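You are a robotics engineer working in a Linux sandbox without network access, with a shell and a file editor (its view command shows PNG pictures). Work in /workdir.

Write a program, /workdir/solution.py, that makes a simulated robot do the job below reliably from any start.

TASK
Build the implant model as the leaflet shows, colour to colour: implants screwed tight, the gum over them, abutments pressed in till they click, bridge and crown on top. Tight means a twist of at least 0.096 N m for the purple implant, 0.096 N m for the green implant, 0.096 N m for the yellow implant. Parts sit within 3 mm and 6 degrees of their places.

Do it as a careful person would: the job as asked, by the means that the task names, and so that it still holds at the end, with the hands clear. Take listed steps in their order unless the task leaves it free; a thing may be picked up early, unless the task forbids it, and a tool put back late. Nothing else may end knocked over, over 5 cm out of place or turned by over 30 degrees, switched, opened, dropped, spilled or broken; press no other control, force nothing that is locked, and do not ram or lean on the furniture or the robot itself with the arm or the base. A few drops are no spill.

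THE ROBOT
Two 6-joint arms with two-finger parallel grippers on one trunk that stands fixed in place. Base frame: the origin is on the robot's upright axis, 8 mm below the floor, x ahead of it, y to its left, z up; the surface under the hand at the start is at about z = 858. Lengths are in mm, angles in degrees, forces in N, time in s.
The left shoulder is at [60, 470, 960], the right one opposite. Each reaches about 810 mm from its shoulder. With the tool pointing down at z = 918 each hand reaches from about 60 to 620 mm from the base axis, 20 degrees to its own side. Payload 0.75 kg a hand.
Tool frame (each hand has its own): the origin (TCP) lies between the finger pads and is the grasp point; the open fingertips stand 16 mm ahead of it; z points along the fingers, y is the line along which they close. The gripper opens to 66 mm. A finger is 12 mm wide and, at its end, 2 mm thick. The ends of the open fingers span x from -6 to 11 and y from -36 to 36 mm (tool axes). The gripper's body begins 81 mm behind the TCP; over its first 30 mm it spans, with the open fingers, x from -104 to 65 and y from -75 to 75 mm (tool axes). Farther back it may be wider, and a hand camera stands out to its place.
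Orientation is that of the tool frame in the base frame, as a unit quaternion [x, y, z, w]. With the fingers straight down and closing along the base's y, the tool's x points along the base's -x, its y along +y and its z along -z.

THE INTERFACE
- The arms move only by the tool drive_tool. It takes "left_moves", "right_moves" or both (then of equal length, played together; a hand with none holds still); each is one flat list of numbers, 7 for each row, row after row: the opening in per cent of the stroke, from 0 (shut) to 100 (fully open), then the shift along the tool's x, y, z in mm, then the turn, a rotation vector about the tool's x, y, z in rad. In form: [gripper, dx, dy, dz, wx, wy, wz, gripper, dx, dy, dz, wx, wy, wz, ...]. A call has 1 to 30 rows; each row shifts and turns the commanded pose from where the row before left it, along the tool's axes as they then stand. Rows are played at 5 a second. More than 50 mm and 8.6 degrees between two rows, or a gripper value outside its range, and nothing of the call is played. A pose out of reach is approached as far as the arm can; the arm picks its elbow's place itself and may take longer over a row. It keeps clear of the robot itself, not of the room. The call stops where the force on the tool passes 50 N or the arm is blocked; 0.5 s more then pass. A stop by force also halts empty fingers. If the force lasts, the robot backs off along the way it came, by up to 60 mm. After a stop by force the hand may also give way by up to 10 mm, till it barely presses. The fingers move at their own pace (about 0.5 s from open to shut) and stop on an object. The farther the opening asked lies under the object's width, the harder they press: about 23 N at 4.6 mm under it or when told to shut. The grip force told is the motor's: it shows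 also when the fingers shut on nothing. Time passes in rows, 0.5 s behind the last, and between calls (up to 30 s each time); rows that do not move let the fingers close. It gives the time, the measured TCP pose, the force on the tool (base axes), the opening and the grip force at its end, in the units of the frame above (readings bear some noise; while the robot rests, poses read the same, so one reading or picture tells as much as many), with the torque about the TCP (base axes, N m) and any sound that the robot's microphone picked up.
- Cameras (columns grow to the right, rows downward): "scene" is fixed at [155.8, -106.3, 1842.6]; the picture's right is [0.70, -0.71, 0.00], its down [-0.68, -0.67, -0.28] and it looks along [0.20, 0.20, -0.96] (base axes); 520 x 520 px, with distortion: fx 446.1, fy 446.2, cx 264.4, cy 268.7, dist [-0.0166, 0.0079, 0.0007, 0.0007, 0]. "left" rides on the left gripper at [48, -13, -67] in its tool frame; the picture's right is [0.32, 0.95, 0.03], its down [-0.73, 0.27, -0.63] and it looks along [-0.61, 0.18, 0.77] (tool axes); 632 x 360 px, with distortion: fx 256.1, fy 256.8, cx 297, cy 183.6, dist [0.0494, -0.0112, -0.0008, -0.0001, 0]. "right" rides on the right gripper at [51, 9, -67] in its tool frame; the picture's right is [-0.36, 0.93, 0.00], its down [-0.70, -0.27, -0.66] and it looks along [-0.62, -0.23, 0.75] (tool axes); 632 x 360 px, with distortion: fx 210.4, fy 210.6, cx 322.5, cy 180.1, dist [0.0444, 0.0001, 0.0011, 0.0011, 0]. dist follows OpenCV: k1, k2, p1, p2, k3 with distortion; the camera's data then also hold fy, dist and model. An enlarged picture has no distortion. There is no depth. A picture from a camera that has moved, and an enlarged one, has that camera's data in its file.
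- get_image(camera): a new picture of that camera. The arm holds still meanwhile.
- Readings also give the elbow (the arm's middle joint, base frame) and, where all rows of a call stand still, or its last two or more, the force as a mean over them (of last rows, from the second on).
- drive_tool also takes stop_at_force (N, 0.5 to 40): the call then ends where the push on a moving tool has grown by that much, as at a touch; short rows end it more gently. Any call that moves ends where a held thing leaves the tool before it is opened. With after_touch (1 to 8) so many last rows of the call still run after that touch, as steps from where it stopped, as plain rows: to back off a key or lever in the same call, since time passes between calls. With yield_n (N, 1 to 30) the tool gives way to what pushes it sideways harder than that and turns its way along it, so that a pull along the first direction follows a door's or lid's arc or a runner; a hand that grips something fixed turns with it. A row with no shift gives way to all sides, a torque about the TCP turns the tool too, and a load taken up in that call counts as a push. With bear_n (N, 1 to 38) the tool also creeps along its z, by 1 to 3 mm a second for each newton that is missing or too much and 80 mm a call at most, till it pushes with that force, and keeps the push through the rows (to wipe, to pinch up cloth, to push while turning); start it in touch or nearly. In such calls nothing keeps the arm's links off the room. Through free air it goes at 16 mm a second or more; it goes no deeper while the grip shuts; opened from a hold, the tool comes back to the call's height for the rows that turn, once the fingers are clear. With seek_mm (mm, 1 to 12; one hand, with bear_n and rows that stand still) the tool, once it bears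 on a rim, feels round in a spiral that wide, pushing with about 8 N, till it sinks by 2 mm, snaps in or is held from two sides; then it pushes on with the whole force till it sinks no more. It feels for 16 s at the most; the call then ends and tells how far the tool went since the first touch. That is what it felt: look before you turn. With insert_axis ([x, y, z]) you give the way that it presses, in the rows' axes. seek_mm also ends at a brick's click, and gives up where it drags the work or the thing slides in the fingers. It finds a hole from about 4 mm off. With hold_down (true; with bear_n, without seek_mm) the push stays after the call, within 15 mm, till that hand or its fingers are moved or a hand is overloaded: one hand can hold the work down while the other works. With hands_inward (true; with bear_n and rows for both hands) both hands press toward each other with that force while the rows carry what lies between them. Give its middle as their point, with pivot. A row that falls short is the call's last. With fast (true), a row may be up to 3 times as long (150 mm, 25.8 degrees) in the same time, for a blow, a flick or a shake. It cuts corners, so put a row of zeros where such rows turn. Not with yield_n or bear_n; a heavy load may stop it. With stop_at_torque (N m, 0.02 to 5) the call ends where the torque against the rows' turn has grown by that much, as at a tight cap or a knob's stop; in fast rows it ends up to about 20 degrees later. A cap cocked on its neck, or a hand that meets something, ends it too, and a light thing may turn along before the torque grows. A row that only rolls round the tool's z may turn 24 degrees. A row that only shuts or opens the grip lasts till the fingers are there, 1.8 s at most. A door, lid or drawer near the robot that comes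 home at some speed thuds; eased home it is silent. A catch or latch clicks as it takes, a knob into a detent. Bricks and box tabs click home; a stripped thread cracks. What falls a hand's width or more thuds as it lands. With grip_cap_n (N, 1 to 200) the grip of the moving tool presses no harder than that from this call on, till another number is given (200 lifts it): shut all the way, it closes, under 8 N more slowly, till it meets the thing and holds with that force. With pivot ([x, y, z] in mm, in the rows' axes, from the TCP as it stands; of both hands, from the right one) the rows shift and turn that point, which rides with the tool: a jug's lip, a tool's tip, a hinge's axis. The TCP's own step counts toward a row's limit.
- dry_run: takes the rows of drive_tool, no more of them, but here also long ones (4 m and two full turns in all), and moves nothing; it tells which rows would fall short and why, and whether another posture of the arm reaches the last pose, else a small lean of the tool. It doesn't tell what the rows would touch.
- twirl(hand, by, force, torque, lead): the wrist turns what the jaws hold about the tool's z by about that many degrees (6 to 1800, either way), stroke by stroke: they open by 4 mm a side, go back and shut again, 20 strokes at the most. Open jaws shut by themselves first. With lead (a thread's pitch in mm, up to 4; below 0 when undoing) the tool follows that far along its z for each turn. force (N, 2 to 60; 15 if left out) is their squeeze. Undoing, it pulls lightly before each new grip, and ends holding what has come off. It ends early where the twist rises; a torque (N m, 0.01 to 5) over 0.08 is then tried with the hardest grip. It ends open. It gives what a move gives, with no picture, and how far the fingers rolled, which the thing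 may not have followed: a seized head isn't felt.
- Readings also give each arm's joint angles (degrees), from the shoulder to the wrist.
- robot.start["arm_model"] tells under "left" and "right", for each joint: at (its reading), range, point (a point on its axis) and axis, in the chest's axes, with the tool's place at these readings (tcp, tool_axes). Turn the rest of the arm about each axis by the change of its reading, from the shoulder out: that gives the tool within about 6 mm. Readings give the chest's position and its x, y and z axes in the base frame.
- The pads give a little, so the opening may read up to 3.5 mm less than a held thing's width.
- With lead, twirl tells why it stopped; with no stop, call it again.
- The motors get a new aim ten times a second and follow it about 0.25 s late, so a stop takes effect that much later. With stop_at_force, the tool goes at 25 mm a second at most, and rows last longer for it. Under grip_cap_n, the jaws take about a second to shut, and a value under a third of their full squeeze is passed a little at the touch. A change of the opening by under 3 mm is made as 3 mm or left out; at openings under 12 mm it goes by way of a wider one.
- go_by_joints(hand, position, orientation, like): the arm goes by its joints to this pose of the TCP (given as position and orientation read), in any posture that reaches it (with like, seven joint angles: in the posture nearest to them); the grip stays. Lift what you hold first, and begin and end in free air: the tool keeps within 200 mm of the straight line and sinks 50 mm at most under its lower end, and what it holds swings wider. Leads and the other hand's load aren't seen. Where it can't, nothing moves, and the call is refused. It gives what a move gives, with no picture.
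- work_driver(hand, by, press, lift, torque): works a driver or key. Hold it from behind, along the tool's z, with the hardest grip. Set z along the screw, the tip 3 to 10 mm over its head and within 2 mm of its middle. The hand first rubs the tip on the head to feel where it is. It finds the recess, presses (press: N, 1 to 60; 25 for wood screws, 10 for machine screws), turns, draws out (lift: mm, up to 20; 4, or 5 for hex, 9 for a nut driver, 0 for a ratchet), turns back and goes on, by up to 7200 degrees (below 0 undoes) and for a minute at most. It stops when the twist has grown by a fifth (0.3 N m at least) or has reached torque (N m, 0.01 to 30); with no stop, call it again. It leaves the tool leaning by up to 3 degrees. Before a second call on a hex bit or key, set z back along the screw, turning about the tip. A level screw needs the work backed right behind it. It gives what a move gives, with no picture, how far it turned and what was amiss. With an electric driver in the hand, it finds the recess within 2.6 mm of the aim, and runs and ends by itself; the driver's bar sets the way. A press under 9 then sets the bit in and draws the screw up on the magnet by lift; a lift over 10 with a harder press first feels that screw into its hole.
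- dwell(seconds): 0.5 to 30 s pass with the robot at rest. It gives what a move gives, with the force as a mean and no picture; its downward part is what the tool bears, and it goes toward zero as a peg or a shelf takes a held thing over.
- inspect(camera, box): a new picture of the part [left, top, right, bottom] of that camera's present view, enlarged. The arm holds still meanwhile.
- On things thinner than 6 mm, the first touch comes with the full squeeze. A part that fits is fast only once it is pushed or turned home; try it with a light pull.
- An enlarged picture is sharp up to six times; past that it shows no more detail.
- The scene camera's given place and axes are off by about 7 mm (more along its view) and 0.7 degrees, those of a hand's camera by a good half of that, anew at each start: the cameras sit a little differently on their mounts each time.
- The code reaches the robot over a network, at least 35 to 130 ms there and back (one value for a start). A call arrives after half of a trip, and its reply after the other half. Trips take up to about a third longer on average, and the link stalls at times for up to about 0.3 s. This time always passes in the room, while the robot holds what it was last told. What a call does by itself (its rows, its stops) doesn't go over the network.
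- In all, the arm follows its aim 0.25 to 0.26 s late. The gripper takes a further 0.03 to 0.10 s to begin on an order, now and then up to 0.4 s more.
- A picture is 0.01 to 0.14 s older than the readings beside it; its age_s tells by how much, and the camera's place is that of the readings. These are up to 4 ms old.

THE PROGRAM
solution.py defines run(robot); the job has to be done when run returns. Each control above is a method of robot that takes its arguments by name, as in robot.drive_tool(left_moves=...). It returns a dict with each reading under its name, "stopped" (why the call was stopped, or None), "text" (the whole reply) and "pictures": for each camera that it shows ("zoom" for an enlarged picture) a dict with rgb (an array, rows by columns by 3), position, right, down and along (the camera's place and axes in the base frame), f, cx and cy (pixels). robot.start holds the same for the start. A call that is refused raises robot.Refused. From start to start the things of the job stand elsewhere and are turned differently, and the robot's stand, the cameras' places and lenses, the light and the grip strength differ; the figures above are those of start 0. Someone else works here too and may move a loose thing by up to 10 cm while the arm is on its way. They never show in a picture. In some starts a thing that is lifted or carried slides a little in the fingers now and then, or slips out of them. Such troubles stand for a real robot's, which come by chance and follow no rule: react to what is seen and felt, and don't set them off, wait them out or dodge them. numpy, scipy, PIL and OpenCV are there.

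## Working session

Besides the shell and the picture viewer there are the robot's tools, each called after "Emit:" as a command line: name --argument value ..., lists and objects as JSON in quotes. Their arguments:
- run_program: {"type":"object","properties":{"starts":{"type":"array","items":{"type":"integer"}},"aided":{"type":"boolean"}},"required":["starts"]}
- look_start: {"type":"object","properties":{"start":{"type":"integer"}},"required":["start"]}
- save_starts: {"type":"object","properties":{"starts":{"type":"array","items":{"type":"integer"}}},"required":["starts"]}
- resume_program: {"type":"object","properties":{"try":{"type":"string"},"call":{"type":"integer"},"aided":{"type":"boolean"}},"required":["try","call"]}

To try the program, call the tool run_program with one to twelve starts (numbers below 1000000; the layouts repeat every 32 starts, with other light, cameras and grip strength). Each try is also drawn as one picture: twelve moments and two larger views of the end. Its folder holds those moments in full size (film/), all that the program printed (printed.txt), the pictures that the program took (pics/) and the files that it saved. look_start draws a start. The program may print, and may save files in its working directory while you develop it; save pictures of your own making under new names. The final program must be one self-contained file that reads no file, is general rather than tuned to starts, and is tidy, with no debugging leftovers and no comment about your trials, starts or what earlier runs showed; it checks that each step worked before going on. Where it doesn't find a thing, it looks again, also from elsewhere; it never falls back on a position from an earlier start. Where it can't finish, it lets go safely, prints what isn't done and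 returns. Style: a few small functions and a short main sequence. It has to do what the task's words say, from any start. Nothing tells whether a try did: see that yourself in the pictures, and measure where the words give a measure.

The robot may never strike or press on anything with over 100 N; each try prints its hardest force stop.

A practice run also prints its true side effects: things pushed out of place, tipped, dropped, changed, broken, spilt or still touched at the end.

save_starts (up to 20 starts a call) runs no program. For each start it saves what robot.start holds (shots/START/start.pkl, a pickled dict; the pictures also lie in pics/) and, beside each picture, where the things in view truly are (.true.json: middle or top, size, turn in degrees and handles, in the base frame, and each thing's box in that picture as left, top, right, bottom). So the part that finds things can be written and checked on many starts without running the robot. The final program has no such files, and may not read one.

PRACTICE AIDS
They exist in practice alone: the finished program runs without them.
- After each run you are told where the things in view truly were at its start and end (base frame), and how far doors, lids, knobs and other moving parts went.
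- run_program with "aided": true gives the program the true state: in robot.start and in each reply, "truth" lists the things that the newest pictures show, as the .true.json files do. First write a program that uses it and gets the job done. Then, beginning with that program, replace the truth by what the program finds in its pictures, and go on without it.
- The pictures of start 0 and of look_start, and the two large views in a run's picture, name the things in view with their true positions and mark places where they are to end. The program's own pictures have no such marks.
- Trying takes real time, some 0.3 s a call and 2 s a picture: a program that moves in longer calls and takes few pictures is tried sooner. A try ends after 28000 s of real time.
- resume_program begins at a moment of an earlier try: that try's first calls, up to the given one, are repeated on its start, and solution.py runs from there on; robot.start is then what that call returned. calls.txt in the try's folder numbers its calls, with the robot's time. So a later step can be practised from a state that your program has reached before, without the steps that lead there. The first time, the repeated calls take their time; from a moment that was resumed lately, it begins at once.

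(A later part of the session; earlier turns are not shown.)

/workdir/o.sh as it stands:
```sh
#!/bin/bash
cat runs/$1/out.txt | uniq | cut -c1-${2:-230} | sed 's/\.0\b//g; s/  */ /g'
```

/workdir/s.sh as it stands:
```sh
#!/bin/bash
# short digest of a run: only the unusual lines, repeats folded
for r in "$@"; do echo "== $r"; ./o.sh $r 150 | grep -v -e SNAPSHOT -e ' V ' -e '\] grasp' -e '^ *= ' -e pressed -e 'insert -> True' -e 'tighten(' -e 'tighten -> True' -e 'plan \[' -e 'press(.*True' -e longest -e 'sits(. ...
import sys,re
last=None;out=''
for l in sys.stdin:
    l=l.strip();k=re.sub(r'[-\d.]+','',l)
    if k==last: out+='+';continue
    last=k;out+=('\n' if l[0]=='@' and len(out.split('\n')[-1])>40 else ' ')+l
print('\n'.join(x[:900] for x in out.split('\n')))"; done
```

Emit:
run_program --starts '[3,21,32,38,42,45,34,37,40,50,46,33]' --aided true

```text
start 3: the program ran to its end; ended at 1294 s after 791 calls; force stops 0; side effects: none; picture: runs/034_start3/film.png
truly, at the start (base frame, mm): 
truly, at the end (base frame, mm): 
truly, parts that move: end lamp swivel turns from -70 (shut) to 70 (open) degrees: 0 at the start, 0 to 0 on the way, 0 at the end; end lamp lower arm turns from -30 (shut) to 30 (open) degrees: 0 at the start, 0 to 0 on the way, 0 at the end
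VERDICT 4 False

start 21: the program ran to its end; ended at 1355 s after 824 calls; force stops 0; side effects: none; picture: runs/034_start21/film.png
truly, at the start (base frame, mm): gum mask middle [372.0, -344.0, 857.0], turned 6.0 degrees; single crown middle [636.0, 252.0, 866.0], turned -11.0 degrees; dental bridge middle [538.0, 179.0, 866.0], turned 65.0 degrees; purple implant middle [403.0, 156.0, 860.0], turned -54.0 degrees; green implant middle [508.0, 307.0, 861.0], turned -64.0 degrees; yellow implant middle [530.0, -1.0, 860.0], turned 56.0 degrees; green abutment middle [506.0, -167.0, 859.0], turned 164.0 degrees; yellow abutment middle [363.0, -11.0, 865.0], turned -40.0 degrees; purple abutment middle [522.0, -300.0, 859.0], turned -90.0 degrees; implant stand middle [457.0, 81.0, 874.0], turned -21.0 degrees; jawbone model middle [414.0, -84.0, 878.0], turned -104.0 degrees; abutment stand middle [394.0, -257.0, 860.0], turned -85.0 degrees; end lamp lower arm middle [660.0, -251.0, 1127.0], turned to 0.0 degrees (shut -30.0, open 30.0); implant model leaflet middle [688.0, -20.0, 980.0], turned -107.0 degrees; end lamp swivel middle [625.0, -266.0, 896.0], turned to 0.0 degrees (shut -70.0, open 70.0)
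truly, at the end (base frame, mm): gum mask middle [411.0, -85.0, 914.0], turned -105.0 degrees; single crown middle [427.0, -24.0, 939.0], turned -104.0 degrees; dental bridge middle [406.0, -105.0, 939.0], turned 76.0 degrees; purple implant middle [417.0, -64.0, 898.0], turned -90.0 degrees; yellow implant middle [428.0, -24.0, 898.0], turned 162.0 degrees; abutment stand middle [394.0, -257.0, 860.0], turned -85.0 degrees; jawbone model middle [412.0, -84.0, 878.0], turned -105.0 degrees; implant stand middle [457.0, 81.0, 874.0], turned -21.0 degrees
truly, parts that move: end lamp lower arm turns from -30 (shut) to 30 (open) degrees: 0 at the start, 0 to 0 on the way, 0 at the end; end lamp swivel turns from -70 (shut) to 70 (open) degrees: 0 at the start, 0 to 0 on the way, 0 at the end; teaching lamp swivel turns from -70 (shut) to 70 (open) degrees: -0 at the start, -0 to -0 on the way, -0 at the end; syringe screw plunger turns from 0 (shut) to 360 (open) degrees: -0 at the start, -0 to -0 on the way, -0 at the end; syringe screw plunger turns from 0 (shut) to 360 (open) degrees: -0 at the start, -0 to -0 on the way, -0 at the end; syringe screw plunger turns from 0 (shut) to 360 (open) degrees: -0 at the start, -0 to -0 on the way, -0 at the end
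VERDICT OK False

start 32: the program ran to its end; ended at 1467 s after 863 calls; force stops 0; side effects: none; picture: runs/034_start32/film.png
truly, at the start (base frame, mm): gum mask middle [390.0, -209.0, 865.0], turned -19.0 degrees; single crown middle [539.0, 391.0, 873.0], turned 174.0 degrees; dental bridge middle [458.0, 294.0, 873.0], turned 167.0 degrees; purple implant middle [559.0, 317.0, 868.0], turned 172.0 degrees; green implant middle [455.0, 407.0, 868.0], turned -39.0 degrees; yellow implant middle [513.0, -83.0, 868.0], turned 170.0 degrees; green abutment middle [490.0, -44.0, 872.0], turned -135.0 degrees; yellow abutment middle [527.0, -185.0, 872.0], turned 19.0 degrees; purple abutment middle [518.0, -262.0, 872.0], turned -43.0 degrees; abutment stand middle [409.0, -140.0, 867.0], turned -101.0 degrees; jawbone model middle [423.0, 24.0, 885.0], turned -101.0 degrees; implant stand middle [477.0, 196.0, 880.0], turned 64.0 degrees; end lamp lower arm middle [675.0, -140.0, 1135.0], turned to 0.0 degrees (shut -30.0, open 30.0); end lamp swivel middle [641.0, -155.0, 904.0], turned to 0.0 degrees (shut -70.0, open 70.0)
truly, at the end (base frame, mm): gum mask middle [417.0, 25.0, 918.0], turned -100.0 degrees; single crown middle [539.0, 391.0, 873.0], turned 174.0 degrees; dental bridge middle [458.0, 294.0, 873.0], turned 167.0 degrees; purple implant middle [420.0, 44.0, 904.0], turned -109.0 degrees; green implant middle [407.0, -33.0, 904.0], turned 167.0 degrees; yellow implant middle [427.0, 83.0, 904.0], turned -126.0 degrees; green abutment middle [489.0, -44.0, 872.0], turned -136.0 degrees; yellow abutment middle [430.0, 87.0, 934.0], turned 12.0 degrees; purple abutment middle [518.0, -262.0, 872.0], turned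 -43.0 degrees; abutment stand middle [409.0, -140.0, 867.0], turned -101.0 degrees; jawbone model middle [417.0, 25.0, 885.0], turned -100.0 degrees; implant stand middle [478.0, 195.0, 880.0], turned 64.0 degrees
truly, parts that move: end lamp lower arm turns from -30 (shut) to 30 (open) degrees: 0 at the start, 0 to 0 on the way, 0 at the end; end lamp swivel turns from -70 (shut) to 70 (open) degrees: 0 at the start, 0 to 0 on the way, 0 at the end; syringe screw plunger turns from 0 (shut) to 360 (open) degrees: 0 at the start, 0 to 0 on the way, 0 at the end; syringe screw plunger turns from 0 (shut) to 360 (open) degrees: 0 at the start, 0 to 0 on the way, 0 at the end; syringe screw plunger turns from 0 (shut) to 360 (open) degrees: 0 at the start, 0 to 0 on the way, 0 at the end
VERDICT 5 False

start 38: the program ran to its end; ended at 1227 s after 756 calls; force stops 0; side effects: none; picture: runs/034_start38/film.png
truly, at the start (base frame, mm): gum mask middle [401.0, -402.0, 850.0], turned -24.0 degrees; single crown middle [530.0, 108.0, 859.0], turned 94.0 degrees; dental bridge middle [486.0, 244.0, 859.0], turned -126.0 degrees; purple implant middle [399.0, 5.0, 853.0], turned -68.0 degrees; green implant middle [560.0, -245.0, 854.0], turned 110.0 degrees; yellow implant middle [434.0, 140.0, 853.0], turned 85.0 degrees; green abutment middle [327.0, -257.0, 852.0], turned -147.0 degrees; yellow abutment middle [408.0, -361.0, 853.0], turned -170.0 degrees; purple abutment middle [510.0, -154.0, 858.0], turned -134.0 degrees; implant stand middle [493.0, 29.0, 861.0], turned -112.0 degrees; jawbone model middle [439.0, -130.0, 871.0], turned -100.0 degrees; abutment stand middle [426.0, -292.0, 853.0], turned -92.0 degrees; end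 lamp lower arm middle [691.0, -288.0, 1120.0], turned to 0.0 degrees (shut -30.0, open 30.0); implant model leaflet middle [712.0, -13.0, 972.0], turned -94.0 degrees
truly, at the end (base frame, mm): gum mask middle [437.0, -131.0, 907.0], turned -100.0 degrees; single crown middle [448.0, -69.0, 933.0], turned 80.0 degrees; dental bridge middle [434.0, -151.0, 933.0], turned 80.0 degrees; purple implant middle [441.0, -110.0, 891.0], turned 96.0 degrees; yellow implant middle [448.0, -69.0, 891.0], turned -21.0 degrees; green abutment middle [427.0, -192.0, 919.0], turned 152.0 degrees; jawbone model middle [437.0, -131.0, 871.0], turned -100.0 degrees; abutment stand middle [439.0, -300.0, 853.0], turned -92.0 degrees
truly, parts that move: end lamp lower arm turns from -30 (shut) to 30 (open) degrees: 0 at the start, 0 to 0 on the way, 0 at the end; end lamp swivel turns from -70 (shut) to 70 (open) degrees: 0 at the start, 0 to 0 on the way, 0 at the end
VERDICT OK False

start 42: the program ran to its end; ended at 1229 s after 730 calls; force stops 0; side effects: none; picture: runs/034_start42/film.png
truly, at the start (base frame, mm): gum mask middle [390.0, -242.0, 864.0], turned -13.0 degrees; single crown middle [433.0, 348.0, 872.0], turned 22.0 degrees; dental bridge middle [341.0, 282.0, 872.0], turned 178.0 degrees; purple implant middle [461.0, 290.0, 867.0], turned 170.0 degrees; green implant middle [456.0, 81.0, 867.0], turned -89.0 degrees; yellow implant middle [329.0, 339.0, 866.0], turned 5.0 degrees; green abutment middle [518.0, -128.0, 865.0], turned 31.0 degrees; yellow abutment middle [474.0, -227.0, 871.0], turned -94.0 degrees; purple abutment middle [415.0, -195.0, 871.0], turned 173.0 degrees; jawbone model middle [360.0, 35.0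, 884.0], turned -93.0 degrees; abutment stand middle [443.0, -155.0, 866.0], turned -110.0 degrees; implant stand middle [388.0, 204.0, 874.0], turned -85.0 degrees; end lamp lower arm middle [634.0, -84.0, 1134.0], turned to 0.0 degrees (shut -30.0, open 30.0); end lamp swivel middle [603.0, -105.0, 902.0], turned to 0.0 degrees (shut -70.0, open 70.0); implant model leaflet middle [612.0, 223.0, 986.0], turned -90.0 degrees
truly, at the end (base frame, mm): gum mask middle [359.0, 36.0, 918.0], turned -93.0 degrees; single crown middle [363.0, 96.0, 944.0], turned 87.0 degrees; dental bridge middle [358.0, 16.0, 944.0], turned 87.0 degrees; purple implant middle [360.0, 56.0, 904.0], turned -29.0 degrees; green implant middle [356.0, -25.0, 904.0], turned -35.0 degrees; yellow implant middle [363.0, 96.0, 904.0], turned -30.0 degrees; purple abutment middle [360.0, 56.0, 931.0], turned -87.0 degrees; implant stand middle [388.0, 204.0, 874.0], turned -85.0 degrees; jawbone model middle [359.0, 35.0, 884.0], turned -93.0 degrees; abutment stand middle [443.0, -155.0, 866.0], turned -110.0 degrees
truly, parts that move: end lamp lower arm turns from -30 (shut) to 30 (open) degrees: 0 at the start, 0 to 0 on the way, 0 at the end; end lamp swivel turns from -70 (shut) to 70 (open) degrees: 0 at the start, 0 to 0 on the way, 0 at the end; teaching lamp swivel turns from -70 (shut) to 70 (open) degrees: -0 at the start, -0 to -0 on the way, -0 at the end
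VERDICT OK False

start 45: the program ran to its end; ended at 1297 s after 866 calls; force stops 0; side effects: none; picture: runs/034_start45/film.png
truly, at the start (base frame, mm): gum mask middle [392.0, -259.0, 861.0], turned -27.0 degrees; single crown middle [431.0, 268.0, 870.0], turned -147.0 degrees; dental bridge middle [550.0, -9.0, 870.0], turned -110.0 degrees; purple implant middle [438.0, 212.0, 864.0], turned -19.0 degrees; green implant middle [544.0, 318.0, 864.0], turned 76.0 degrees; yellow implant middle [498.0, 377.0, 864.0], turned 113.0 degrees; green abutment middle [367.0, 35.0, 863.0], turned -114.0 degrees; yellow abutment middle [492.0, -219.0, 863.0], turned 57.0 degrees; purple abutment middle [523.0, -90.0, 868.0], turned 19.0 degrees; abutment stand middle [453.0, -177.0, 864.0], turned -94.0 degrees; jawbone model middle [438.0, -6.0, 881.0], turned -101.0 degrees; implant stand middle [493.0, 157.0, 877.0], turned -156.0 degrees; end lamp lower arm middle [686.0, -167.0, 1132.0], turned to 0.0 degrees (shut -30.0, open 30.0); end lamp swivel middle [651.0, -182.0, 900.0], turned to 0.0 degrees (shut -70.0, open 70.0); implant model leaflet middle [727.0, 68.0, 986.0], turned -97.0 degrees
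truly, at the end (base frame, mm): gum mask middle [431.0, 0.0, 914.0], turned -98.0 degrees; single crown middle [439.0, 59.0, 938.0], turned -98.0 degrees; dental bridge middle [427.0, -18.0, 938.0], turned -98.0 degrees; purple implant middle [433.0, 20.0, 900.0], turned -82.0 degrees; green implant middle [422.0, -57.0, 900.0], turned -14.0 degrees; yellow implant middle [439.0, 59.0, 900.0], turned -7.0 degrees; green abutment middle [422.0, -57.0, 926.0], turned -165.0 degrees; jawbone model middle [431.0, 1.0, 881.0], turned -98.0 degrees; abutment stand middle [467.0, -155.0, 864.0], turned -94.0 degrees; implant stand middle [493.0, 157.0, 877.0], turned -104.0 degrees
truly, parts that move: end lamp lower arm turns from -30 (shut) to 30 (open) degrees: 0 at the start, 0 to 0 on the way, 0 at the end; end lamp swivel turns from -70 (shut) to 70 (open) degrees: 0 at the start, 0 to 0 on the way, 0 at the end; teaching lamp swivel turns from -70 (shut) to 70 (open) degrees: -0 at the start, -0 to -0 on the way, -0 at the end; syringe screw plunger turns from 0 (shut) to 360 (open) degrees: 0 at the start, 0 to 0 on the way, 0 at the end; syringe screw plunger turns from 0 (shut) to 360 (open) degrees: 0 at the start, 0 to 0 on the way, 0 at the end; syringe screw plunger turns from 0 (shut) to 360 (open) degrees: 0 at the start, 0 to 0 on the way, 0 at the end
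VERDICT OK False

start 34: the program ran to its end; ended at 1337 s after 886 calls; force stops 0; side effects: none; picture: runs/034_start34/film.png
truly, at the start (base frame, mm): gum mask middle [507.0, -304.0, 864.0], turned -167.0 degrees; single crown middle [536.0, 131.0, 873.0], turned -135.0 degrees; dental bridge middle [382.0, 352.0, 873.0], turned 172.0 degrees; purple implant middle [468.0, 100.0, 867.0], turned 51.0 degrees; green implant middle [412.0, 203.0, 868.0], turned -179.0 degrees; yellow implant middle [392.0, 298.0, 867.0], turned -26.0 degrees; green abutment middle [347.0, -272.0, 866.0], turned 147.0 degrees; yellow abutment middle [535.0, 89.0, 866.0], turned -39.0 degrees; purple abutment middle [467.0, 27.0, 867.0], turned -148.0 degrees; implant stand middle [379.0, 116.0, 874.0], turned -93.0 degrees; jawbone model middle [385.0, -45.0, 884.0], turned -102.0 degrees; abutment stand middle [387.0, -197.0, 880.0], turned -121.0 degrees; end lamp lower arm middle [649.0, -173.0, 1135.0], turned to 0.0 degrees (shut -30.0, open 30.0); end lamp swivel middle [616.0, -191.0, 903.0], turned to 0.0 degrees (shut -70.0, open 70.0); implant model leaflet middle [671.0, 106.0, 983.0], turned -97.0 degrees
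truly, at the end (base frame, mm): gum mask middle [384.0, -43.0, 917.0], turned -100.0 degrees; single crown middle [394.0, 14.0, 942.0], turned 80.0 degrees; dental bridge middle [380.0, -63.0, 942.0], turned -100.0 degrees; purple implant middle [387.0, -25.0, 903.0], turned -127.0 degrees; green implant middle [373.0, -101.0, 903.0], turned -126.0 degrees; yellow implant middle [394.0, 14.0, 903.0], turned -130.0 degrees; yellow abutment middle [394.0, 14.0, 929.0], turned -38.0 degrees; purple abutment middle [387.0, -25.0, 929.0], turned -7.0 degrees; implant stand middle [354.0, 116.0, 874.0], turned -93.0 degrees; abutment stand middle [387.0, -197.0, 880.0], turned -121.0 degrees; jawbone model middle [384.0, -44.0, 884.0], turned -100.0 degrees
truly, parts that move: end lamp lower arm turns from -30 (shut) to 30 (open) degrees: 0 at the start, 0 to 0 on the way, 0 at the end; end lamp swivel turns from -70 (shut) to 70 (open) degrees: 0 at the start, 0 to 0 on the way, 0 at the end; teaching lamp swivel turns from -70 (shut) to 70 (open) degrees: -0 at the start, -0 to -0 on the way, -0 at the end; syringe screw plunger turns from 0 (shut) to 360 (open) degrees: -0 at the start, -0 to -0 on the way, -0 at the end
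VERDICT OK False

start 37: the program ran to its end; ended at 1579 s after 1063 calls; force stops 0; side effects: none; picture: runs/034_start37/film.png
truly, at the start (base frame, mm): gum mask middle [509.0, -274.0, 860.0], turned 13.0 degrees; single crown middle [460.0, 287.0, 869.0], turned 103.0 degrees; dental bridge middle [398.0, 211.0, 869.0], turned -5.0 degrees; purple implant middle [395.0, 76.0, 863.0], turned 16.0 degrees; green implant middle [350.0, 285.0, 864.0], turned 153.0 degrees; yellow implant middle [453.0, 355.0, 863.0], turned -17.0 degrees; green abutment middle [397.0, -279.0, 862.0], turned 109.0 degrees; yellow abutment middle [483.0, -223.0, 862.0], turned -28.0 degrees; purple abutment middle [600.0, -91.0, 867.0], turned 84.0 degrees; implant stand middle [406.0, 129.0, 870.0], turned -75.0 degrees; abutment stand middle [496.0, -177.0, 863.0], turned -73.0 degrees; jawbone model middle [451.0, -35.0, 880.0], turned -80.0 degrees; end lamp lower arm middle [741.0, -99.0, 1131.0], turned to 0.0 degrees (shut -30.0, open 30.0); end lamp swivel middle [715.0, -126.0, 899.0], turned to 0.0 degrees (shut -70.0, open 70.0); implant model leaflet middle [662.0, 147.0, 978.0], turned -88.0 degrees
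truly, at the end (base frame, mm): gum mask middle [442.0, -29.0, 914.0], turned -79.0 degrees; single crown middle [431.0, 28.0, 938.0], turned -80.0 degrees; dental bridge middle [445.0, -50.0, 938.0], turned 100.0 degrees; purple implant middle [438.0, -11.0, 899.0], turned 161.0 degrees; green implant middle [452.0, -88.0, 899.0], turned 129.0 degrees; yellow implant middle [431.0, 28.0, 899.0], turned 26.0 degrees; implant stand middle [407.0, 154.0, 870.0], turned -75.0 degrees; jawbone model middle [442.0, -30.0, 880.0], turned -79.0 degrees
truly, parts that move: end lamp lower arm turns from -30 (shut) to 30 (open) degrees: 0 at the start, 0 to 0 on the way, 0 at the end; end lamp swivel turns from -70 (shut) to 70 (open) degrees: 0 at the start, 0 to 0 on the way, 0 at the end; teaching lamp swivel turns from -70 (shut) to 70 (open) degrees: -0 at the start, -0 to -0 on the way, -0 at the end; syringe screw plunger turns from 0 (shut) to 360 (open) degrees: 0 at the start, 0 to 0 on the way, 0 at the end
VERDICT OK False

start 40: the program ran to its end; ended at 1676 s after 1105 calls; force stops 0; side effects: none; picture: runs/034_start40/film.png
truly, at the start (base frame, mm): gum mask middle [597.0, -315.0, 849.0], turned -170.0 degrees; single crown middle [467.0, 213.0, 858.0], turned -25.0 degrees; dental bridge middle [561.0, 291.0, 858.0], turned -71.0 degrees; purple implant middle [409.0, 239.0, 852.0], turned 110.0 degrees; green implant middle [407.0, -24.0, 852.0], turned -136.0 degrees; yellow implant middle [422.0, -75.0, 852.0], turned 83.0 degrees; green abutment middle [634.0, -246.0, 851.0], turned -130.0 degrees; yellow abutment middle [629.0, -50.0, 851.0], turned -33.0 degrees; purple abutment middle [461.0, -223.0, 851.0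], turned 45.0 degrees; abutment stand middle [534.0, -247.0, 851.0], turned -82.0 degrees; jawbone model middle [498.0, -85.0, 870.0], turned -84.0 degrees; implant stand middle [486.0, 84.0, 859.0], turned -87.0 degrees; end lamp lower arm middle [785.0, -160.0, 1119.0], turned to 0.0 degrees (shut -30.0, open 30.0); end lamp swivel middle [757.0, -185.0, 887.0], turned to 0.0 degrees (shut -70.0, open 70.0)
truly, at the end (base frame, mm): gum mask middle [487.0, -85.0, 906.0], turned -81.0 degrees; single crown middle [476.0, -24.0, 932.0], turned -80.0 degrees; dental bridge middle [491.0, -107.0, 932.0], turned -80.0 degrees; purple implant middle [483.0, -65.0, 890.0], turned -52.0 degrees; green implant middle [498.0, -148.0, 890.0], turned 3.0 degrees; yellow implant middle [476.0, -24.0, 890.0], turned 67.0 degrees; yellow abutment middle [476.0, -24.0, 919.0], turned 105.0 degrees; purple abutment middle [483.0, -65.0, 919.0], turned 171.0 degrees
truly, parts that move: end lamp lower arm turns from -30 (shut) to 30 (open) degrees: 0 at the start, 0 to 0 on the way, 0 at the end; end lamp swivel turns from -70 (shut) to 70 (open) degrees: 0 at the start, 0 to 0 on the way, 0 at the end; teaching lamp swivel turns from -70 (shut) to 70 (open) degrees: -0 at the start, -0 to -0 on the way, -0 at the end; syringe screw plunger turns from 0 (shut) to 360 (open) degrees: 0 at the start, 0 to 0 on the way, 0 at the end; syringe screw plunger turns from 0 (shut) to 360 (open) degrees: 0 at the start, 0 to 0 on the way, 0 at the end; syringe screw plunger turns from 0 (shut) to 360 (open) degrees: 0 at the start, 0 to 0 on the way, 0 at the end
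VERDICT OK False

start 50: the program ran to its end; ended at 1280 s after 820 calls; force stops 0; side effects: none; picture: runs/034_start50/film.png
truly, at the start (base frame, mm): gum mask middle [511.0, -378.0, 851.0], turned 7.0 degrees; single crown middle [483.0, 157.0, 860.0], turned -146.0 degrees; dental bridge middle [376.0, 171.0, 860.0], turned -28.0 degrees; purple implant middle [349.0, -84.0, 854.0], turned -138.0 degrees; green implant middle [519.0, 269.0, 855.0], turned 13.0 degrees; yellow implant middle [336.0, 262.0, 854.0], turned 125.0 degrees; green abutment middle [519.0, -330.0, 853.0], turned 112.0 degrees; yellow abutment middle [553.0, -42.0, 853.0], turned -65.0 degrees; purple abutment middle [619.0, -316.0, 858.0], turned -39.0 degrees; implant stand middle [432.0, 31.0, 861.0], turned -76.0 degrees; jawbone model middle [438.0, -140.0, 871.0], turned -84.0 degrees; abutment stand middle [481.0, -299.0, 854.0], turned -85.0 degrees; implant model leaflet middle [681.0, 23.0, 975.0], turned -85.0 degrees; end lamp lower arm middle [724.0, -220.0, 1122.0], turned to 0.0 degrees (shut -30.0, open 30.0)
truly, at the end (base frame, mm): gum mask middle [429.0, -142.0, 905.0], turned -84.0 degrees; single crown middle [424.0, -83.0, 930.0], turned 96.0 degrees; dental bridge middle [432.0, -162.0, 930.0], turned -84.0 degrees; purple implant middle [428.0, -122.0, 891.0], turned -16.0 degrees; yellow implant middle [424.0, -83.0, 891.0], turned 149.0 degrees; yellow abutment middle [424.0, -83.0, 917.0], turned 80.0 degrees; jawbone model middle [430.0, -142.0, 871.0], turned -84.0 degrees; implant stand middle [432.0, 31.0, 861.0], turned -76.0 degrees
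truly, parts that move: end lamp lower arm turns from -30 (shut) to 30 (open) degrees: 0 at the start, 0 to 0 on the way, 0 at the end; end lamp swivel turns from -70 (shut) to 70 (open) degrees: 0 at the start, 0 to 0 on the way, 0 at the end; syringe screw plunger turns from 0 (shut) to 360 (open) degrees: -0 at the start, -0 to -0 on the way, -0 at the end; syringe screw plunger turns from 0 (shut) to 360 (open) degrees: -0 at the start, -0 to -0 on the way, -0 at the end; syringe screw plunger turns from 0 (shut) to 360 (open) degrees: -0 at the start, -0 to -0 on the way, -0 at the end
VERDICT OK False

start 46: the program ran to its end; ended at 1334 s after 864 calls; force stops 0; side effects: none; picture: runs/034_start46/film.png
truly, at the start (base frame, mm): gum mask middle [435.0, -194.0, 866.0], turned 3.0 degrees; single crown middle [359.0, 297.0, 875.0], turned -161.0 degrees; dental bridge middle [480.0, 312.0, 875.0], turned 16.0 degrees; purple implant middle [368.0, 416.0, 869.0], turned 144.0 degrees; green implant middle [542.0, 33.0, 869.0], turned -164.0 degrees; yellow implant middle [515.0, 137.0, 869.0], turned -155.0 degrees; green abutment middle [501.0, -151.0, 868.0], turned 1.0 degrees; yellow abutment middle [389.0, -157.0, 873.0], turned -121.0 degrees; purple abutment middle [534.0, -24.0, 873.0], turned 32.0 degrees; abutment stand middle [432.0, -100.0, 868.0], turned -93.0 degrees; jawbone model middle [419.0, 64.0, 886.0], turned -84.0 degrees; implant stand middle [416.0, 225.0, 882.0], turned 22.0 degrees; end lamp lower arm middle [705.0, -19.0, 1136.0], turned to 0.0 degrees (shut -30.0, open 30.0); end lamp swivel middle [677.0, -43.0, 904.0], turned to 0.0 degrees (shut -70.0, open 70.0)
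truly, at the end (base frame, mm): gum mask middle [417.0, 65.0, 920.0], turned -84.0 degrees; single crown middle [412.0, 125.0, 945.0], turned -84.0 degrees; dental bridge middle [420.0, 45.0, 945.0], turned 95.0 degrees; purple implant middle [416.0, 85.0, 905.0], turned -128.0 degrees; green implant middle [424.0, 6.0, 905.0], turned -160.0 degrees; yellow implant middle [412.0, 124.0, 905.0], turned -133.0 degrees; yellow abutment middle [412.0, 124.0, 932.0], turned -61.0 degrees; purple abutment middle [416.0, 85.0, 932.0], turned 95.0 degrees; implant stand middle [416.0, 225.0, 882.0], turned 22.0 degrees; jawbone model middle [418.0, 65.0, 886.0], turned -85.0 degrees; abutment stand middle [432.0, -100.0, 868.0], turned -93.0 degrees
truly, parts that move: end lamp lower arm turns from -30 (shut) to 30 (open) degrees: 0 at the start, 0 to 0 on the way, 0 at the end; end lamp swivel turns from -70 (shut) to 70 (open) degrees: 0 at the start, 0 to 0 on the way, 0 at the end; syringe screw plunger turns from 0 (shut) to 360 (open) degrees: 0 at the start, 0 to 0 on the way, 0 at the end
VERDICT OK False

start 33: the program ran to its end; ended at 1397 s after 874 calls; force stops 1, the hardest at 50 N; side effects: none; picture: runs/034_start33/film.png
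truly, at the start (base frame, mm): gum mask middle [354.0, -387.0, 865.0], turned -18.0 degrees; single crown middle [406.0, 127.0, 874.0], turned -45.0 degrees; dental bridge middle [409.0, 293.0, 874.0], turned 14.0 degrees; purple implant middle [271.0, 131.0, 868.0], turned -134.0 degrees; green implant middle [330.0, 120.0, 868.0], turned 160.0 degrees; yellow implant middle [461.0, 164.0, 867.0], turned -117.0 degrees; green abutment middle [381.0, -352.0, 867.0], turned -131.0 degrees; yellow abutment middle [472.0, -69.0, 867.0], turned 42.0 degrees; purple abutment middle [298.0, -370.0, 877.0], turned 166.0 degrees; jawbone model middle [353.0, -148.0, 885.0], turned -92.0 degrees; abutment stand middle [382.0, -305.0, 867.0], turned -93.0 degrees; end lamp lower arm middle [626.0, -268.0, 1135.0], turned to 0.0 degrees (shut -30.0, open 30.0); teaching lamp lower arm middle [671.0, 526.0, 1119.0], turned to 0.0 degrees (shut -30.0, open 30.0); implant stand middle [372.0, 24.0, 875.0], turned -89.0 degrees; teaching lamp swivel middle [618.0, 504.0, 903.0], turned to -0.0 degrees (shut -70.0, open 70.0); end lamp swivel middle [594.0, -289.0, 903.0], turned to 0.0 degrees (shut -70.0, open 70.0)
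truly, at the end (base frame, mm): gum mask middle [339.0, -152.0, 920.0], turned -94.0 degrees; single crown middle [344.0, -91.0, 945.0], turned -94.0 degrees; dental bridge middle [337.0, -172.0, 945.0], turned 85.0 degrees; purple implant middle [340.0, -132.0, 905.0], turned 105.0 degrees; green implant middle [334.0, -212.0, 905.0], turned 129.0 degrees; yellow implant middle [344.0, -91.0, 905.0], turned 62.0 degrees; yellow abutment middle [344.0, -91.0, 932.0], turned 14.0 degrees; jawbone model middle [339.0, -152.0, 885.0], turned -95.0 degrees; abutment stand middle [382.0, -305.0, 867.0], turned -93.0 degrees; implant stand middle [372.0, 24.0, 875.0], turned -89.0 degrees
truly, parts that move: end lamp lower arm turns from -30 (shut) to 30 (open) degrees: 0 at the start, 0 to 0 on the way, 0 at the end; teaching lamp lower arm turns from -30 (shut) to 30 (open) degrees: 0 at the start, 0 to 0 on the way, 0 at the end; teaching lamp swivel turns from -70 (shut) to 70 (open) degrees: -0 at the start, -0 to -0 on the way, -0 at the end; end lamp swivel turns from -70 (shut) to 70 (open) degrees: 0 at the start, 0 to 0 on the way, 0 at the end; syringe screw plunger turns from 0 (shut) to 360 (open) degrees: -0 at the start, -0 to -0 on the way, -0 at the end; syringe screw plunger turns from 0 (shut) to 360 (open) degrees: -0 at the start, -0 to -0 on the way, -0 at the end; syringe screw plunger turns from 0 (shut) to 360 (open) degrees: -0 at the start, -0 to -0 on the way, -0 at the end; syringe screw plunger turns from 0 (shut) to 360 (open) degrees: 0 at the start, 0 to 0 on the way, 0 at the end
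VERDICT OK False
```

```bash
cd /workdir; ./s.sh 034_start3 034_start32
```

```text
== 034_start3
 @89yi [114] low score sits 0.65 sits [ -0.6 -0.9 -18.3] t1.3/28 h173.3
@232pi sits [ -0.1 0.2 -17.5] t0.2/123 h91.1
@379gi sits [ 0.3 -0.2 -17.6] t0.2/140 h75.4
@527gum sits [ 0.6 -0. -0.2] t0.5/-6 h0.1
@552ya [614] press(left yellowa 45)! @630pa [635] plan_aside(low))+
@702ga @732bridge sits [ 0.2 0.1 15.6] t0.2/-21 h179.4
@758crown sits [-0.5 1.2 15.4] t1.5/14 h179.4 VERDICT ['bridge', 'crown', 'purplea', 'green abutment'] False real 1909.1995565891266
== 034_start32
 [68] search(low stand scene ())! @85yi [88] search(low stand scene ())! [111] sweep(low stand) -> True sits [ -0.2 0.2 -18.2] t1.3/126 h97.8
@271pi [276] search(low stand scene ())! sits [ -0.8 -0.4 -18.1] t0.2/68 h115.7
@439gi [444] search(low stand scene ())! sits [ -0.4 0.5 -17.8] t0.8/44 h34
@586gum [591] search(low stand scene ())! sits [ 0.2 -0. -0.7] t0.4/173 h-0.1
@616ya [621] search(low stand scene ())! [623] glimpse(right yellowa)!+++ [629] visit(right)! [635] sweep(yellowa) -> True [656] search(low stand scene ())! [662] descend(left)! [664] take_up(yellowa)! [669] search(low stand scene ())! [674] descend(left)! [676] take_up(yellowa)! [681] search(low stand scene ())! [686] descend(left)! [688] take_up(yellowa)! [693] search(low stand scene ())! [708] hold 0.86 [-2. 1. 4. 0. 0. 0.] [717] low score sits 0.49 [717] sits(left yellowa)! sits [-9.4 2. 9.3] t0.9/9 h132.8 [722] search(low stand scene ())! [728] glimpse(left yellowa)!+++ [734] visit(left)! [772] sweep(yellowa)! [777] search(low stand scene ())! [777] search(yellowa scene ())! [815] sweep(yellowa)! [820] search(low stand scene ())! [820] search(yellowa scene ())! [858] sweep(yellowa)! mount RAISED Trouble('the yellowa was not found') Stopped: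 the yellowa was not found. Not done: yello
```

```bash
cd /workdir && ./o.sh 034_start3 210 | sed -n '/mount(yellow abutment/,$p' | grep -v SNAPSHOT; awk '$1>=596 && $1<=616' runs/034_start3/moves.txt | cut -c1-140 | tail -8
```

```text
[552 896s] mount(yellow abutment)
 = yellow abutment [459.3 -72.6 868.1] t102.5/80 h-92.1
 [557] plan [459.3 -72.6 868.1] t102.5/80 h-92.1 (<-10.8 left [468. -44. 871.] t35 o25 w13> <-1.4 left [491. 210. 870.] t35 o27 w13>) stage 6.4s
 [557] plan [459.3 -72.6 868.1] t102.5/80 h-92.1 (<-10.8 left [468. -44. 871.] t35 o25 w13> <-1.4 left [491. 210. 870.] t35 o27 w13>) stage 3.1s
 [560] plan [459.2 -74.3 867.8] t102.9/79 h-83.7 (<-14.7 left [465. -45. 870.] t35 o27 w13> <-1.4 left [394. 223. 870.] t35 o27 w13>) stage 3.4s
 [572] grasp [21.7 0.6 21.8] t113.6/-179 h-169.2 11.4
 [572 933s] set_down(<-1.4 left [394. 223. 870.] t35 o27 w13>)
 [575] grasp [21.6 0.7 21.9] t113.5/-179 h-169.3 11.4
 = yellow abutment [420.2 225.8 868.3] t104.1/-171 h22.5
 [584] plan [420.2 225.8 868.3] t104.1/-171 h22.5 (<-0.4 left [393. 221. 870.] t29 o27 w13> <-4.7 left [376. 51. 941.] t75 o21 w13>) GOAL 1.5s
 [586] plan [421.6 226.8 866.8] t101.5/-172 h23.8 (<1.7 left [394. 223. 870.] t26 o27 w13> <-4.7 left [376. 51. 941.] t75 o21 w13>) GOAL 2.9s
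 [595] grasp [24.2 0.3 15.7] t105/180 h-167.6 11.6
 [595 976s] insert(yellow abutment <-4.7 left [376. 51. 941.] t75 o21 w13>)
 [600] grasp [24.3 0.3 15.5] t104.9/180 h-167.6 11.5
 [614 1005s] press(left yellow abutment 45) -> False
 pressed 45 614 tool [374.8 51.3 947.7] t104.4/-18 h160.6 lag [-0.2 1.5 0.5 -0.7 -1.8 -0.4] w 11.5 F [-3.4, 3.8, 19.2] [0.03, -0.34, 0.39] [-0.1 1.2 11.6] t0.5/-85 h61
 [620] grasp [24.3 0.5 15.5] t104.7/-180 h-167.5 11.5
 <627 drive_tool> heard: snap
 [627 1023s] press(left yellow abutment 45) -> True
 pressed 45 627 tool [374.7 52.5 940.9] t104.8/-18 h160.5 lag [-0.2 0.7 0.2 -0.2 -1. -0.3] w 11.5 F [0.5, 3, 10.9] [-0.04, -0.44, 0.17] [-1.1 0.6 5.2] t0.5/-5 h60.8
 insert -> True
[630 1028s] mount(purple abutment)
 = purple abutment [ 520.5 -156.6 874.3] t119.9/-125 h59.1
 [635] plan [ 520.5 -156.6 874.3] t119.9/-125 h59.1 (<-13.9 right [ 514. -171. 879.] t30 o40 w28> <-9.4 right [ 519. -246. 877.] t13 o42 w28>) stage 6.5s
 [635 1033s] plan_aside(low stand purple abutment) -> (<-0 right [ 438. -168. 876.] t0 o59 w45> <-0 right [ 431. -155. 876.] t0 o53 w45>)
 [637 1042s] plan_aside(low stand purple abutment) -> (<2 right [ 437. -172. 875.] t0 o59 w45> <-0 right [ 402. -172. 875.] t0 o53 w45>)
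 [643] grasp [ 2.2 -0. 19.9] t179.6/1 h-0.1 44.5
 [643 1051s] set_down(<-0 right [ 402. -172. 875.] t0 o53 w45>)
 [644] grasp [ 2.2 -0. 19.9] t179.6/1 h-0.1 44.5
 = purple abutment [ 520.5 -156.6 874.3] t119.9/-125 h59.1 | err [ 5.9 10.6 -8.5] true [502, -180, 868] 180 -177
 [652] plan [ 520.5 -156.6 874.3] t119.9/-125 h59.1 (<-1.4 right [ 505. -179. 868.] t45 o27 w13> <-4.7 right [380. 12. 940.] t75 o21 w13>) GOAL 1.4s
 [654] plan [ 510.6 -173.6 883.4] t172.2/-136 h57.2 (<-2 right [ 506. -181. 877.] t45 o35 w21> <-3.2 right [ 450. -235. 875.] t24 o35 w21>) stage 2.5s
 [661] grasp [10.5 -0.2 0.8] t48.4/179 h3.7 19
 [661 1082s] set_down(<-3.2 right [ 450. -235. 875.] t24 o35 w21>)
 [663] grasp [ 9.9 -0.4 1. ] t45.9/179 h3.5 19
 = purple abutment [ 450.3 -246. 868. ] t102.2/51 h-114.1 | err [-48.7 -58.2 -10.8] true [502, -180, 868] 180 -177
 [672] plan [ 450.3 -246. 868. ] t102.2/51 h-114.1 (<-0.6 right [ 468. -224. 871.] t27 o27 w13> <-4.7 right [380. 12. 940.] t75 o21 w13>) GOAL 1.2s
 [674] plan [ 450.5 -249.7 866.5] t101.9/51 h-121.4 (<1.6 right [ 468. -228. 869.] t27 o27 w13> <-4.7 right [380. 12. 940.] t75 o21 w13>) GOAL 1.8s
 [686] grasp [24.7 -1. 16.5] t102.9/178 h-173.4 11.6
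 [686 1123s] insert(purple abutment <-4.7 right [380. 12. 940.] t75 o21 w13>)
 [690] grasp [24.7 -1. 16.8] t103.3/178 h-173.6 11.6
 <699 drive_tool> heard: snap
 [699 1143s] press(right purple abutment 45) -> True
 pressed 45 699 tool [378.9 11.9 942.5] t103.1/-8 h167.6 lag [ 0.1 1. 0.7 1.5 -1.1 0.4] w 11.5 F [-1.3, 6.1, 17.6] [-0.23, -0.29, -0.46] [-0.8 1. 4.9] t0.9/-175 h72.9
 insert -> True
[702 1148s] mount(green abutment)
 = green abutment [ 331.8 -167.8 868.2] t103.1/99 h-107.7 | err [ 2.7 2.3 -7.2] true [321, -158, 863] 103 147
 [707] plan [ 331.8 -167.8 868.2] t103.1/99 h-107.7 (<-0.2 right [ 328. -141. 871.] t21 o27 w13> <-6.8 right [391. -73. 940.] t82 o21 w13>) GOAL 1.8s
 [710] plan [ 330.7 -168.3 866.9] t102.3/99 h-107.6 (<1.8 right [ 326. -142. 870.] t20 o27 w13> <-6.8 right [391. -73. 940.] t82 o21 w13>) GOAL 1.7s
 [721] grasp [24.5 0.2 13.5] t97.5/-179 h140.7 11.6
 [721 1176s] insert(green abutment <-6.8 right [391. -73. 940.] t82 o21 w13>)
 [725] grasp [24.6 0.2 13.4] t97.1/-179 h139.4 11.6
 <729 drive_tool> heard: snap
 [729 1191s] press(right green abutment 45) -> True
 pressed 45 729 tool [388.8 -72.2 940.6] t98.1/29 h-141.4 lag [ 0.1 0.8 0.4 0.5 -1. -0.1] w 11.5 F [3.5, 2.8, 9.7] [0.42, -0.51, -0.19] [-0.7 -0.7 4.8] t0.9/121 h117.7
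 insert -> True
[732 1196s] mount(bridge)
 = bridge [315.6 301.4 856. ] t0.4/117 h-97.8 | err [-6.5 -6.3 -7.5] true [316, 306, 870] 0 81
 [737] plan [315.6 301.4 856. ] t0.4/117 h-97.8 (<-0.4 left [315. 296. 875.] t20 o49 w35> <-1 left [393. -24. 945.] t20 o43 w35>) GOAL 1.0s
 [739] plan [317.9 308. 855.3] t0.2/110 h-98 (<1.6 left [317. 303. 875.] t20 o49 w35> <-1 left [393. -24. 945.] t20 o43 w35>) GOAL 1.0s
 [746] grasp [-1.5 0.4 20.8] t159.9/-3 h-179.8 34.1
 [746 1218s] insert(bridge <-1 left [393. -24. 945.] t20 o43 w35>)
 [750] grasp [-1.6 0.3 20.7] t159.5/-1 h-179.8 34.1
 [754 1234s] press(left bridge 6) -> True
 pressed 6 754 tool [392.2 -22.6 945.2] t160.8/-83 h-83.1 lag [ 0. -0.3 -0.2 0.1 -0. -0.3] w 34.1 F [1.8, -3.4, 5.3] [0.18, 0.19, -0.04] [-0.1 -0.2 15.6] t1.1/31 h179.5
 insert -> True
 [758 1239s] sits(left bridge) -> True
 sits [ 0.2 0.1 15.6] t0.2/-21 h179.4
[758 1239s] mount(crown)
 = crown [483.7 78.6 855.7] t0.2/81 h-133.9 | err [-2.8 0. -7.8] true [481, 75, 870] 0 -143
 [763] plan [483.7 78.6 855.7] t0.2/81 h-133.9 (<-2 left [481. 76. 877.] t0 o49 w35> <-0.2 left [383. 53. 947.] t0 o43 w35>) GOAL 0.5s
 [765] plan [486.3 80.8 855. ] t0.2/72 h-139.2 (<-0 left [484. 79. 876.] t0 o49 w35> <-0.2 left [383. 53. 947.] t0 o43 w35>) GOAL 0.5s
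 [772] grasp [ 2.9 0.2 19.6] t178.3/-15 h-179.5 34.2
 [772 1262s] insert(crown <-0.2 left [383. 53. 947.] t0 o43 w35>)
 [777] grasp [ 2.8 0.2 19.6] t177.8/-14 h-179.3 34.1
 [782 1282s] press(left crown 6) -> True
 pressed 6 782 tool [382.8 52.8 944.8] t179.1/-11 h-82.3 lag [-0. -0.3 -0.2 -0.2 -0.1 0. ] w 34.1 F [-0.7, 1.8, 2.2] [0.24, 0.16, -0.02] [-0.6 0.8 16. ] t1.1/32 h-180
 insert -> True
 [786 1287s] sits(left crown) -> True
 sits [-0.5 1.2 15.4] t1.5/14 h179.4
 V gum [ 1. -0.1 0.2] 0 1
 V bridge [-343.2 -35.4 -69.2] 0 165
 V crown [-17.4 104.6 -69.2] 0 -59
 V yellow implant [ 0.8 0.1 -0.2] 0 -97
 V yellow abutment [0.8 0.1 0.5] 0 54
 V purple implant [ 0.6 -0. -0.2] 0 -11
 V purple abutment [199. 98.8 -58.5] 180 -93
 V green implant [ 0.2 -0.2 -0.2] 0 -56
 V green abutment [ 79.4 -78.9 -63.5] 103 -129
VERDICT ['bridge', 'crown', 'purple abutment', 'green abutment'] False
real 1909.1995565891266
609 nudge settle l [367.1, 46.7, 951.6] [  71.1   22.8  112.5 -107.7   53.9  140.6] 11.5 F [-1.9, 5.7, -3.0] [0.01, -0.28, 0.12]
610 nudge settle l [367.0, 46.0, 952.0] [  71.1   22.8  112.5 -108.1   53.9  140.6] 11.5 F [-0.4, 0.8, -0.8] [-0.03, 0.1, 0.02]
611 follow dip l [368.0, 46.2, 946.6] [  71.    23.4  112.5 -108.4   53.9  140.6] 11.5 F [-0.5, 0.9, 6.1] [0.05, -0.05, 0.19]
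612 push press l [368.0, 46.2, 946.6] [  71.    23.4  112.5 -108.4   53.9  140.5] 11.5 F [-0.9, 4.0, 9.9] [0.05, -0.23, 0.2]
613 push press l [368.1, 46.3, 946.5] [  71.    23.4  112.5 -108.4   53.9  140.6] 11.5 F [-1.7, 6.3, 15.0] [-0.04, -0.41, 0.28]
614 push press l [368.4, 46.1, 946.4] [  70.9   23.4  112.5 -108.4   53.7  140.4] 11.5 F [-3.4, 3.8, 19.2] [0.03, -0.34, 0.39]
615 ease insert l [368.1, 46.1, 946.5] [  70.9   23.3  112.5 -108.3   53.6  140.1] 11.5 F [-0.7, 3.2, 0.3] [0.02, 0.1, -0.15]
616 follow insert l [366.8, 45.7, 956.2] [  70.9   22.   112.9 -108.8   53.1  140.7] 11.5 F [4.1, -12.0, -4.8] [0.0, 0.02, 0.11]
```

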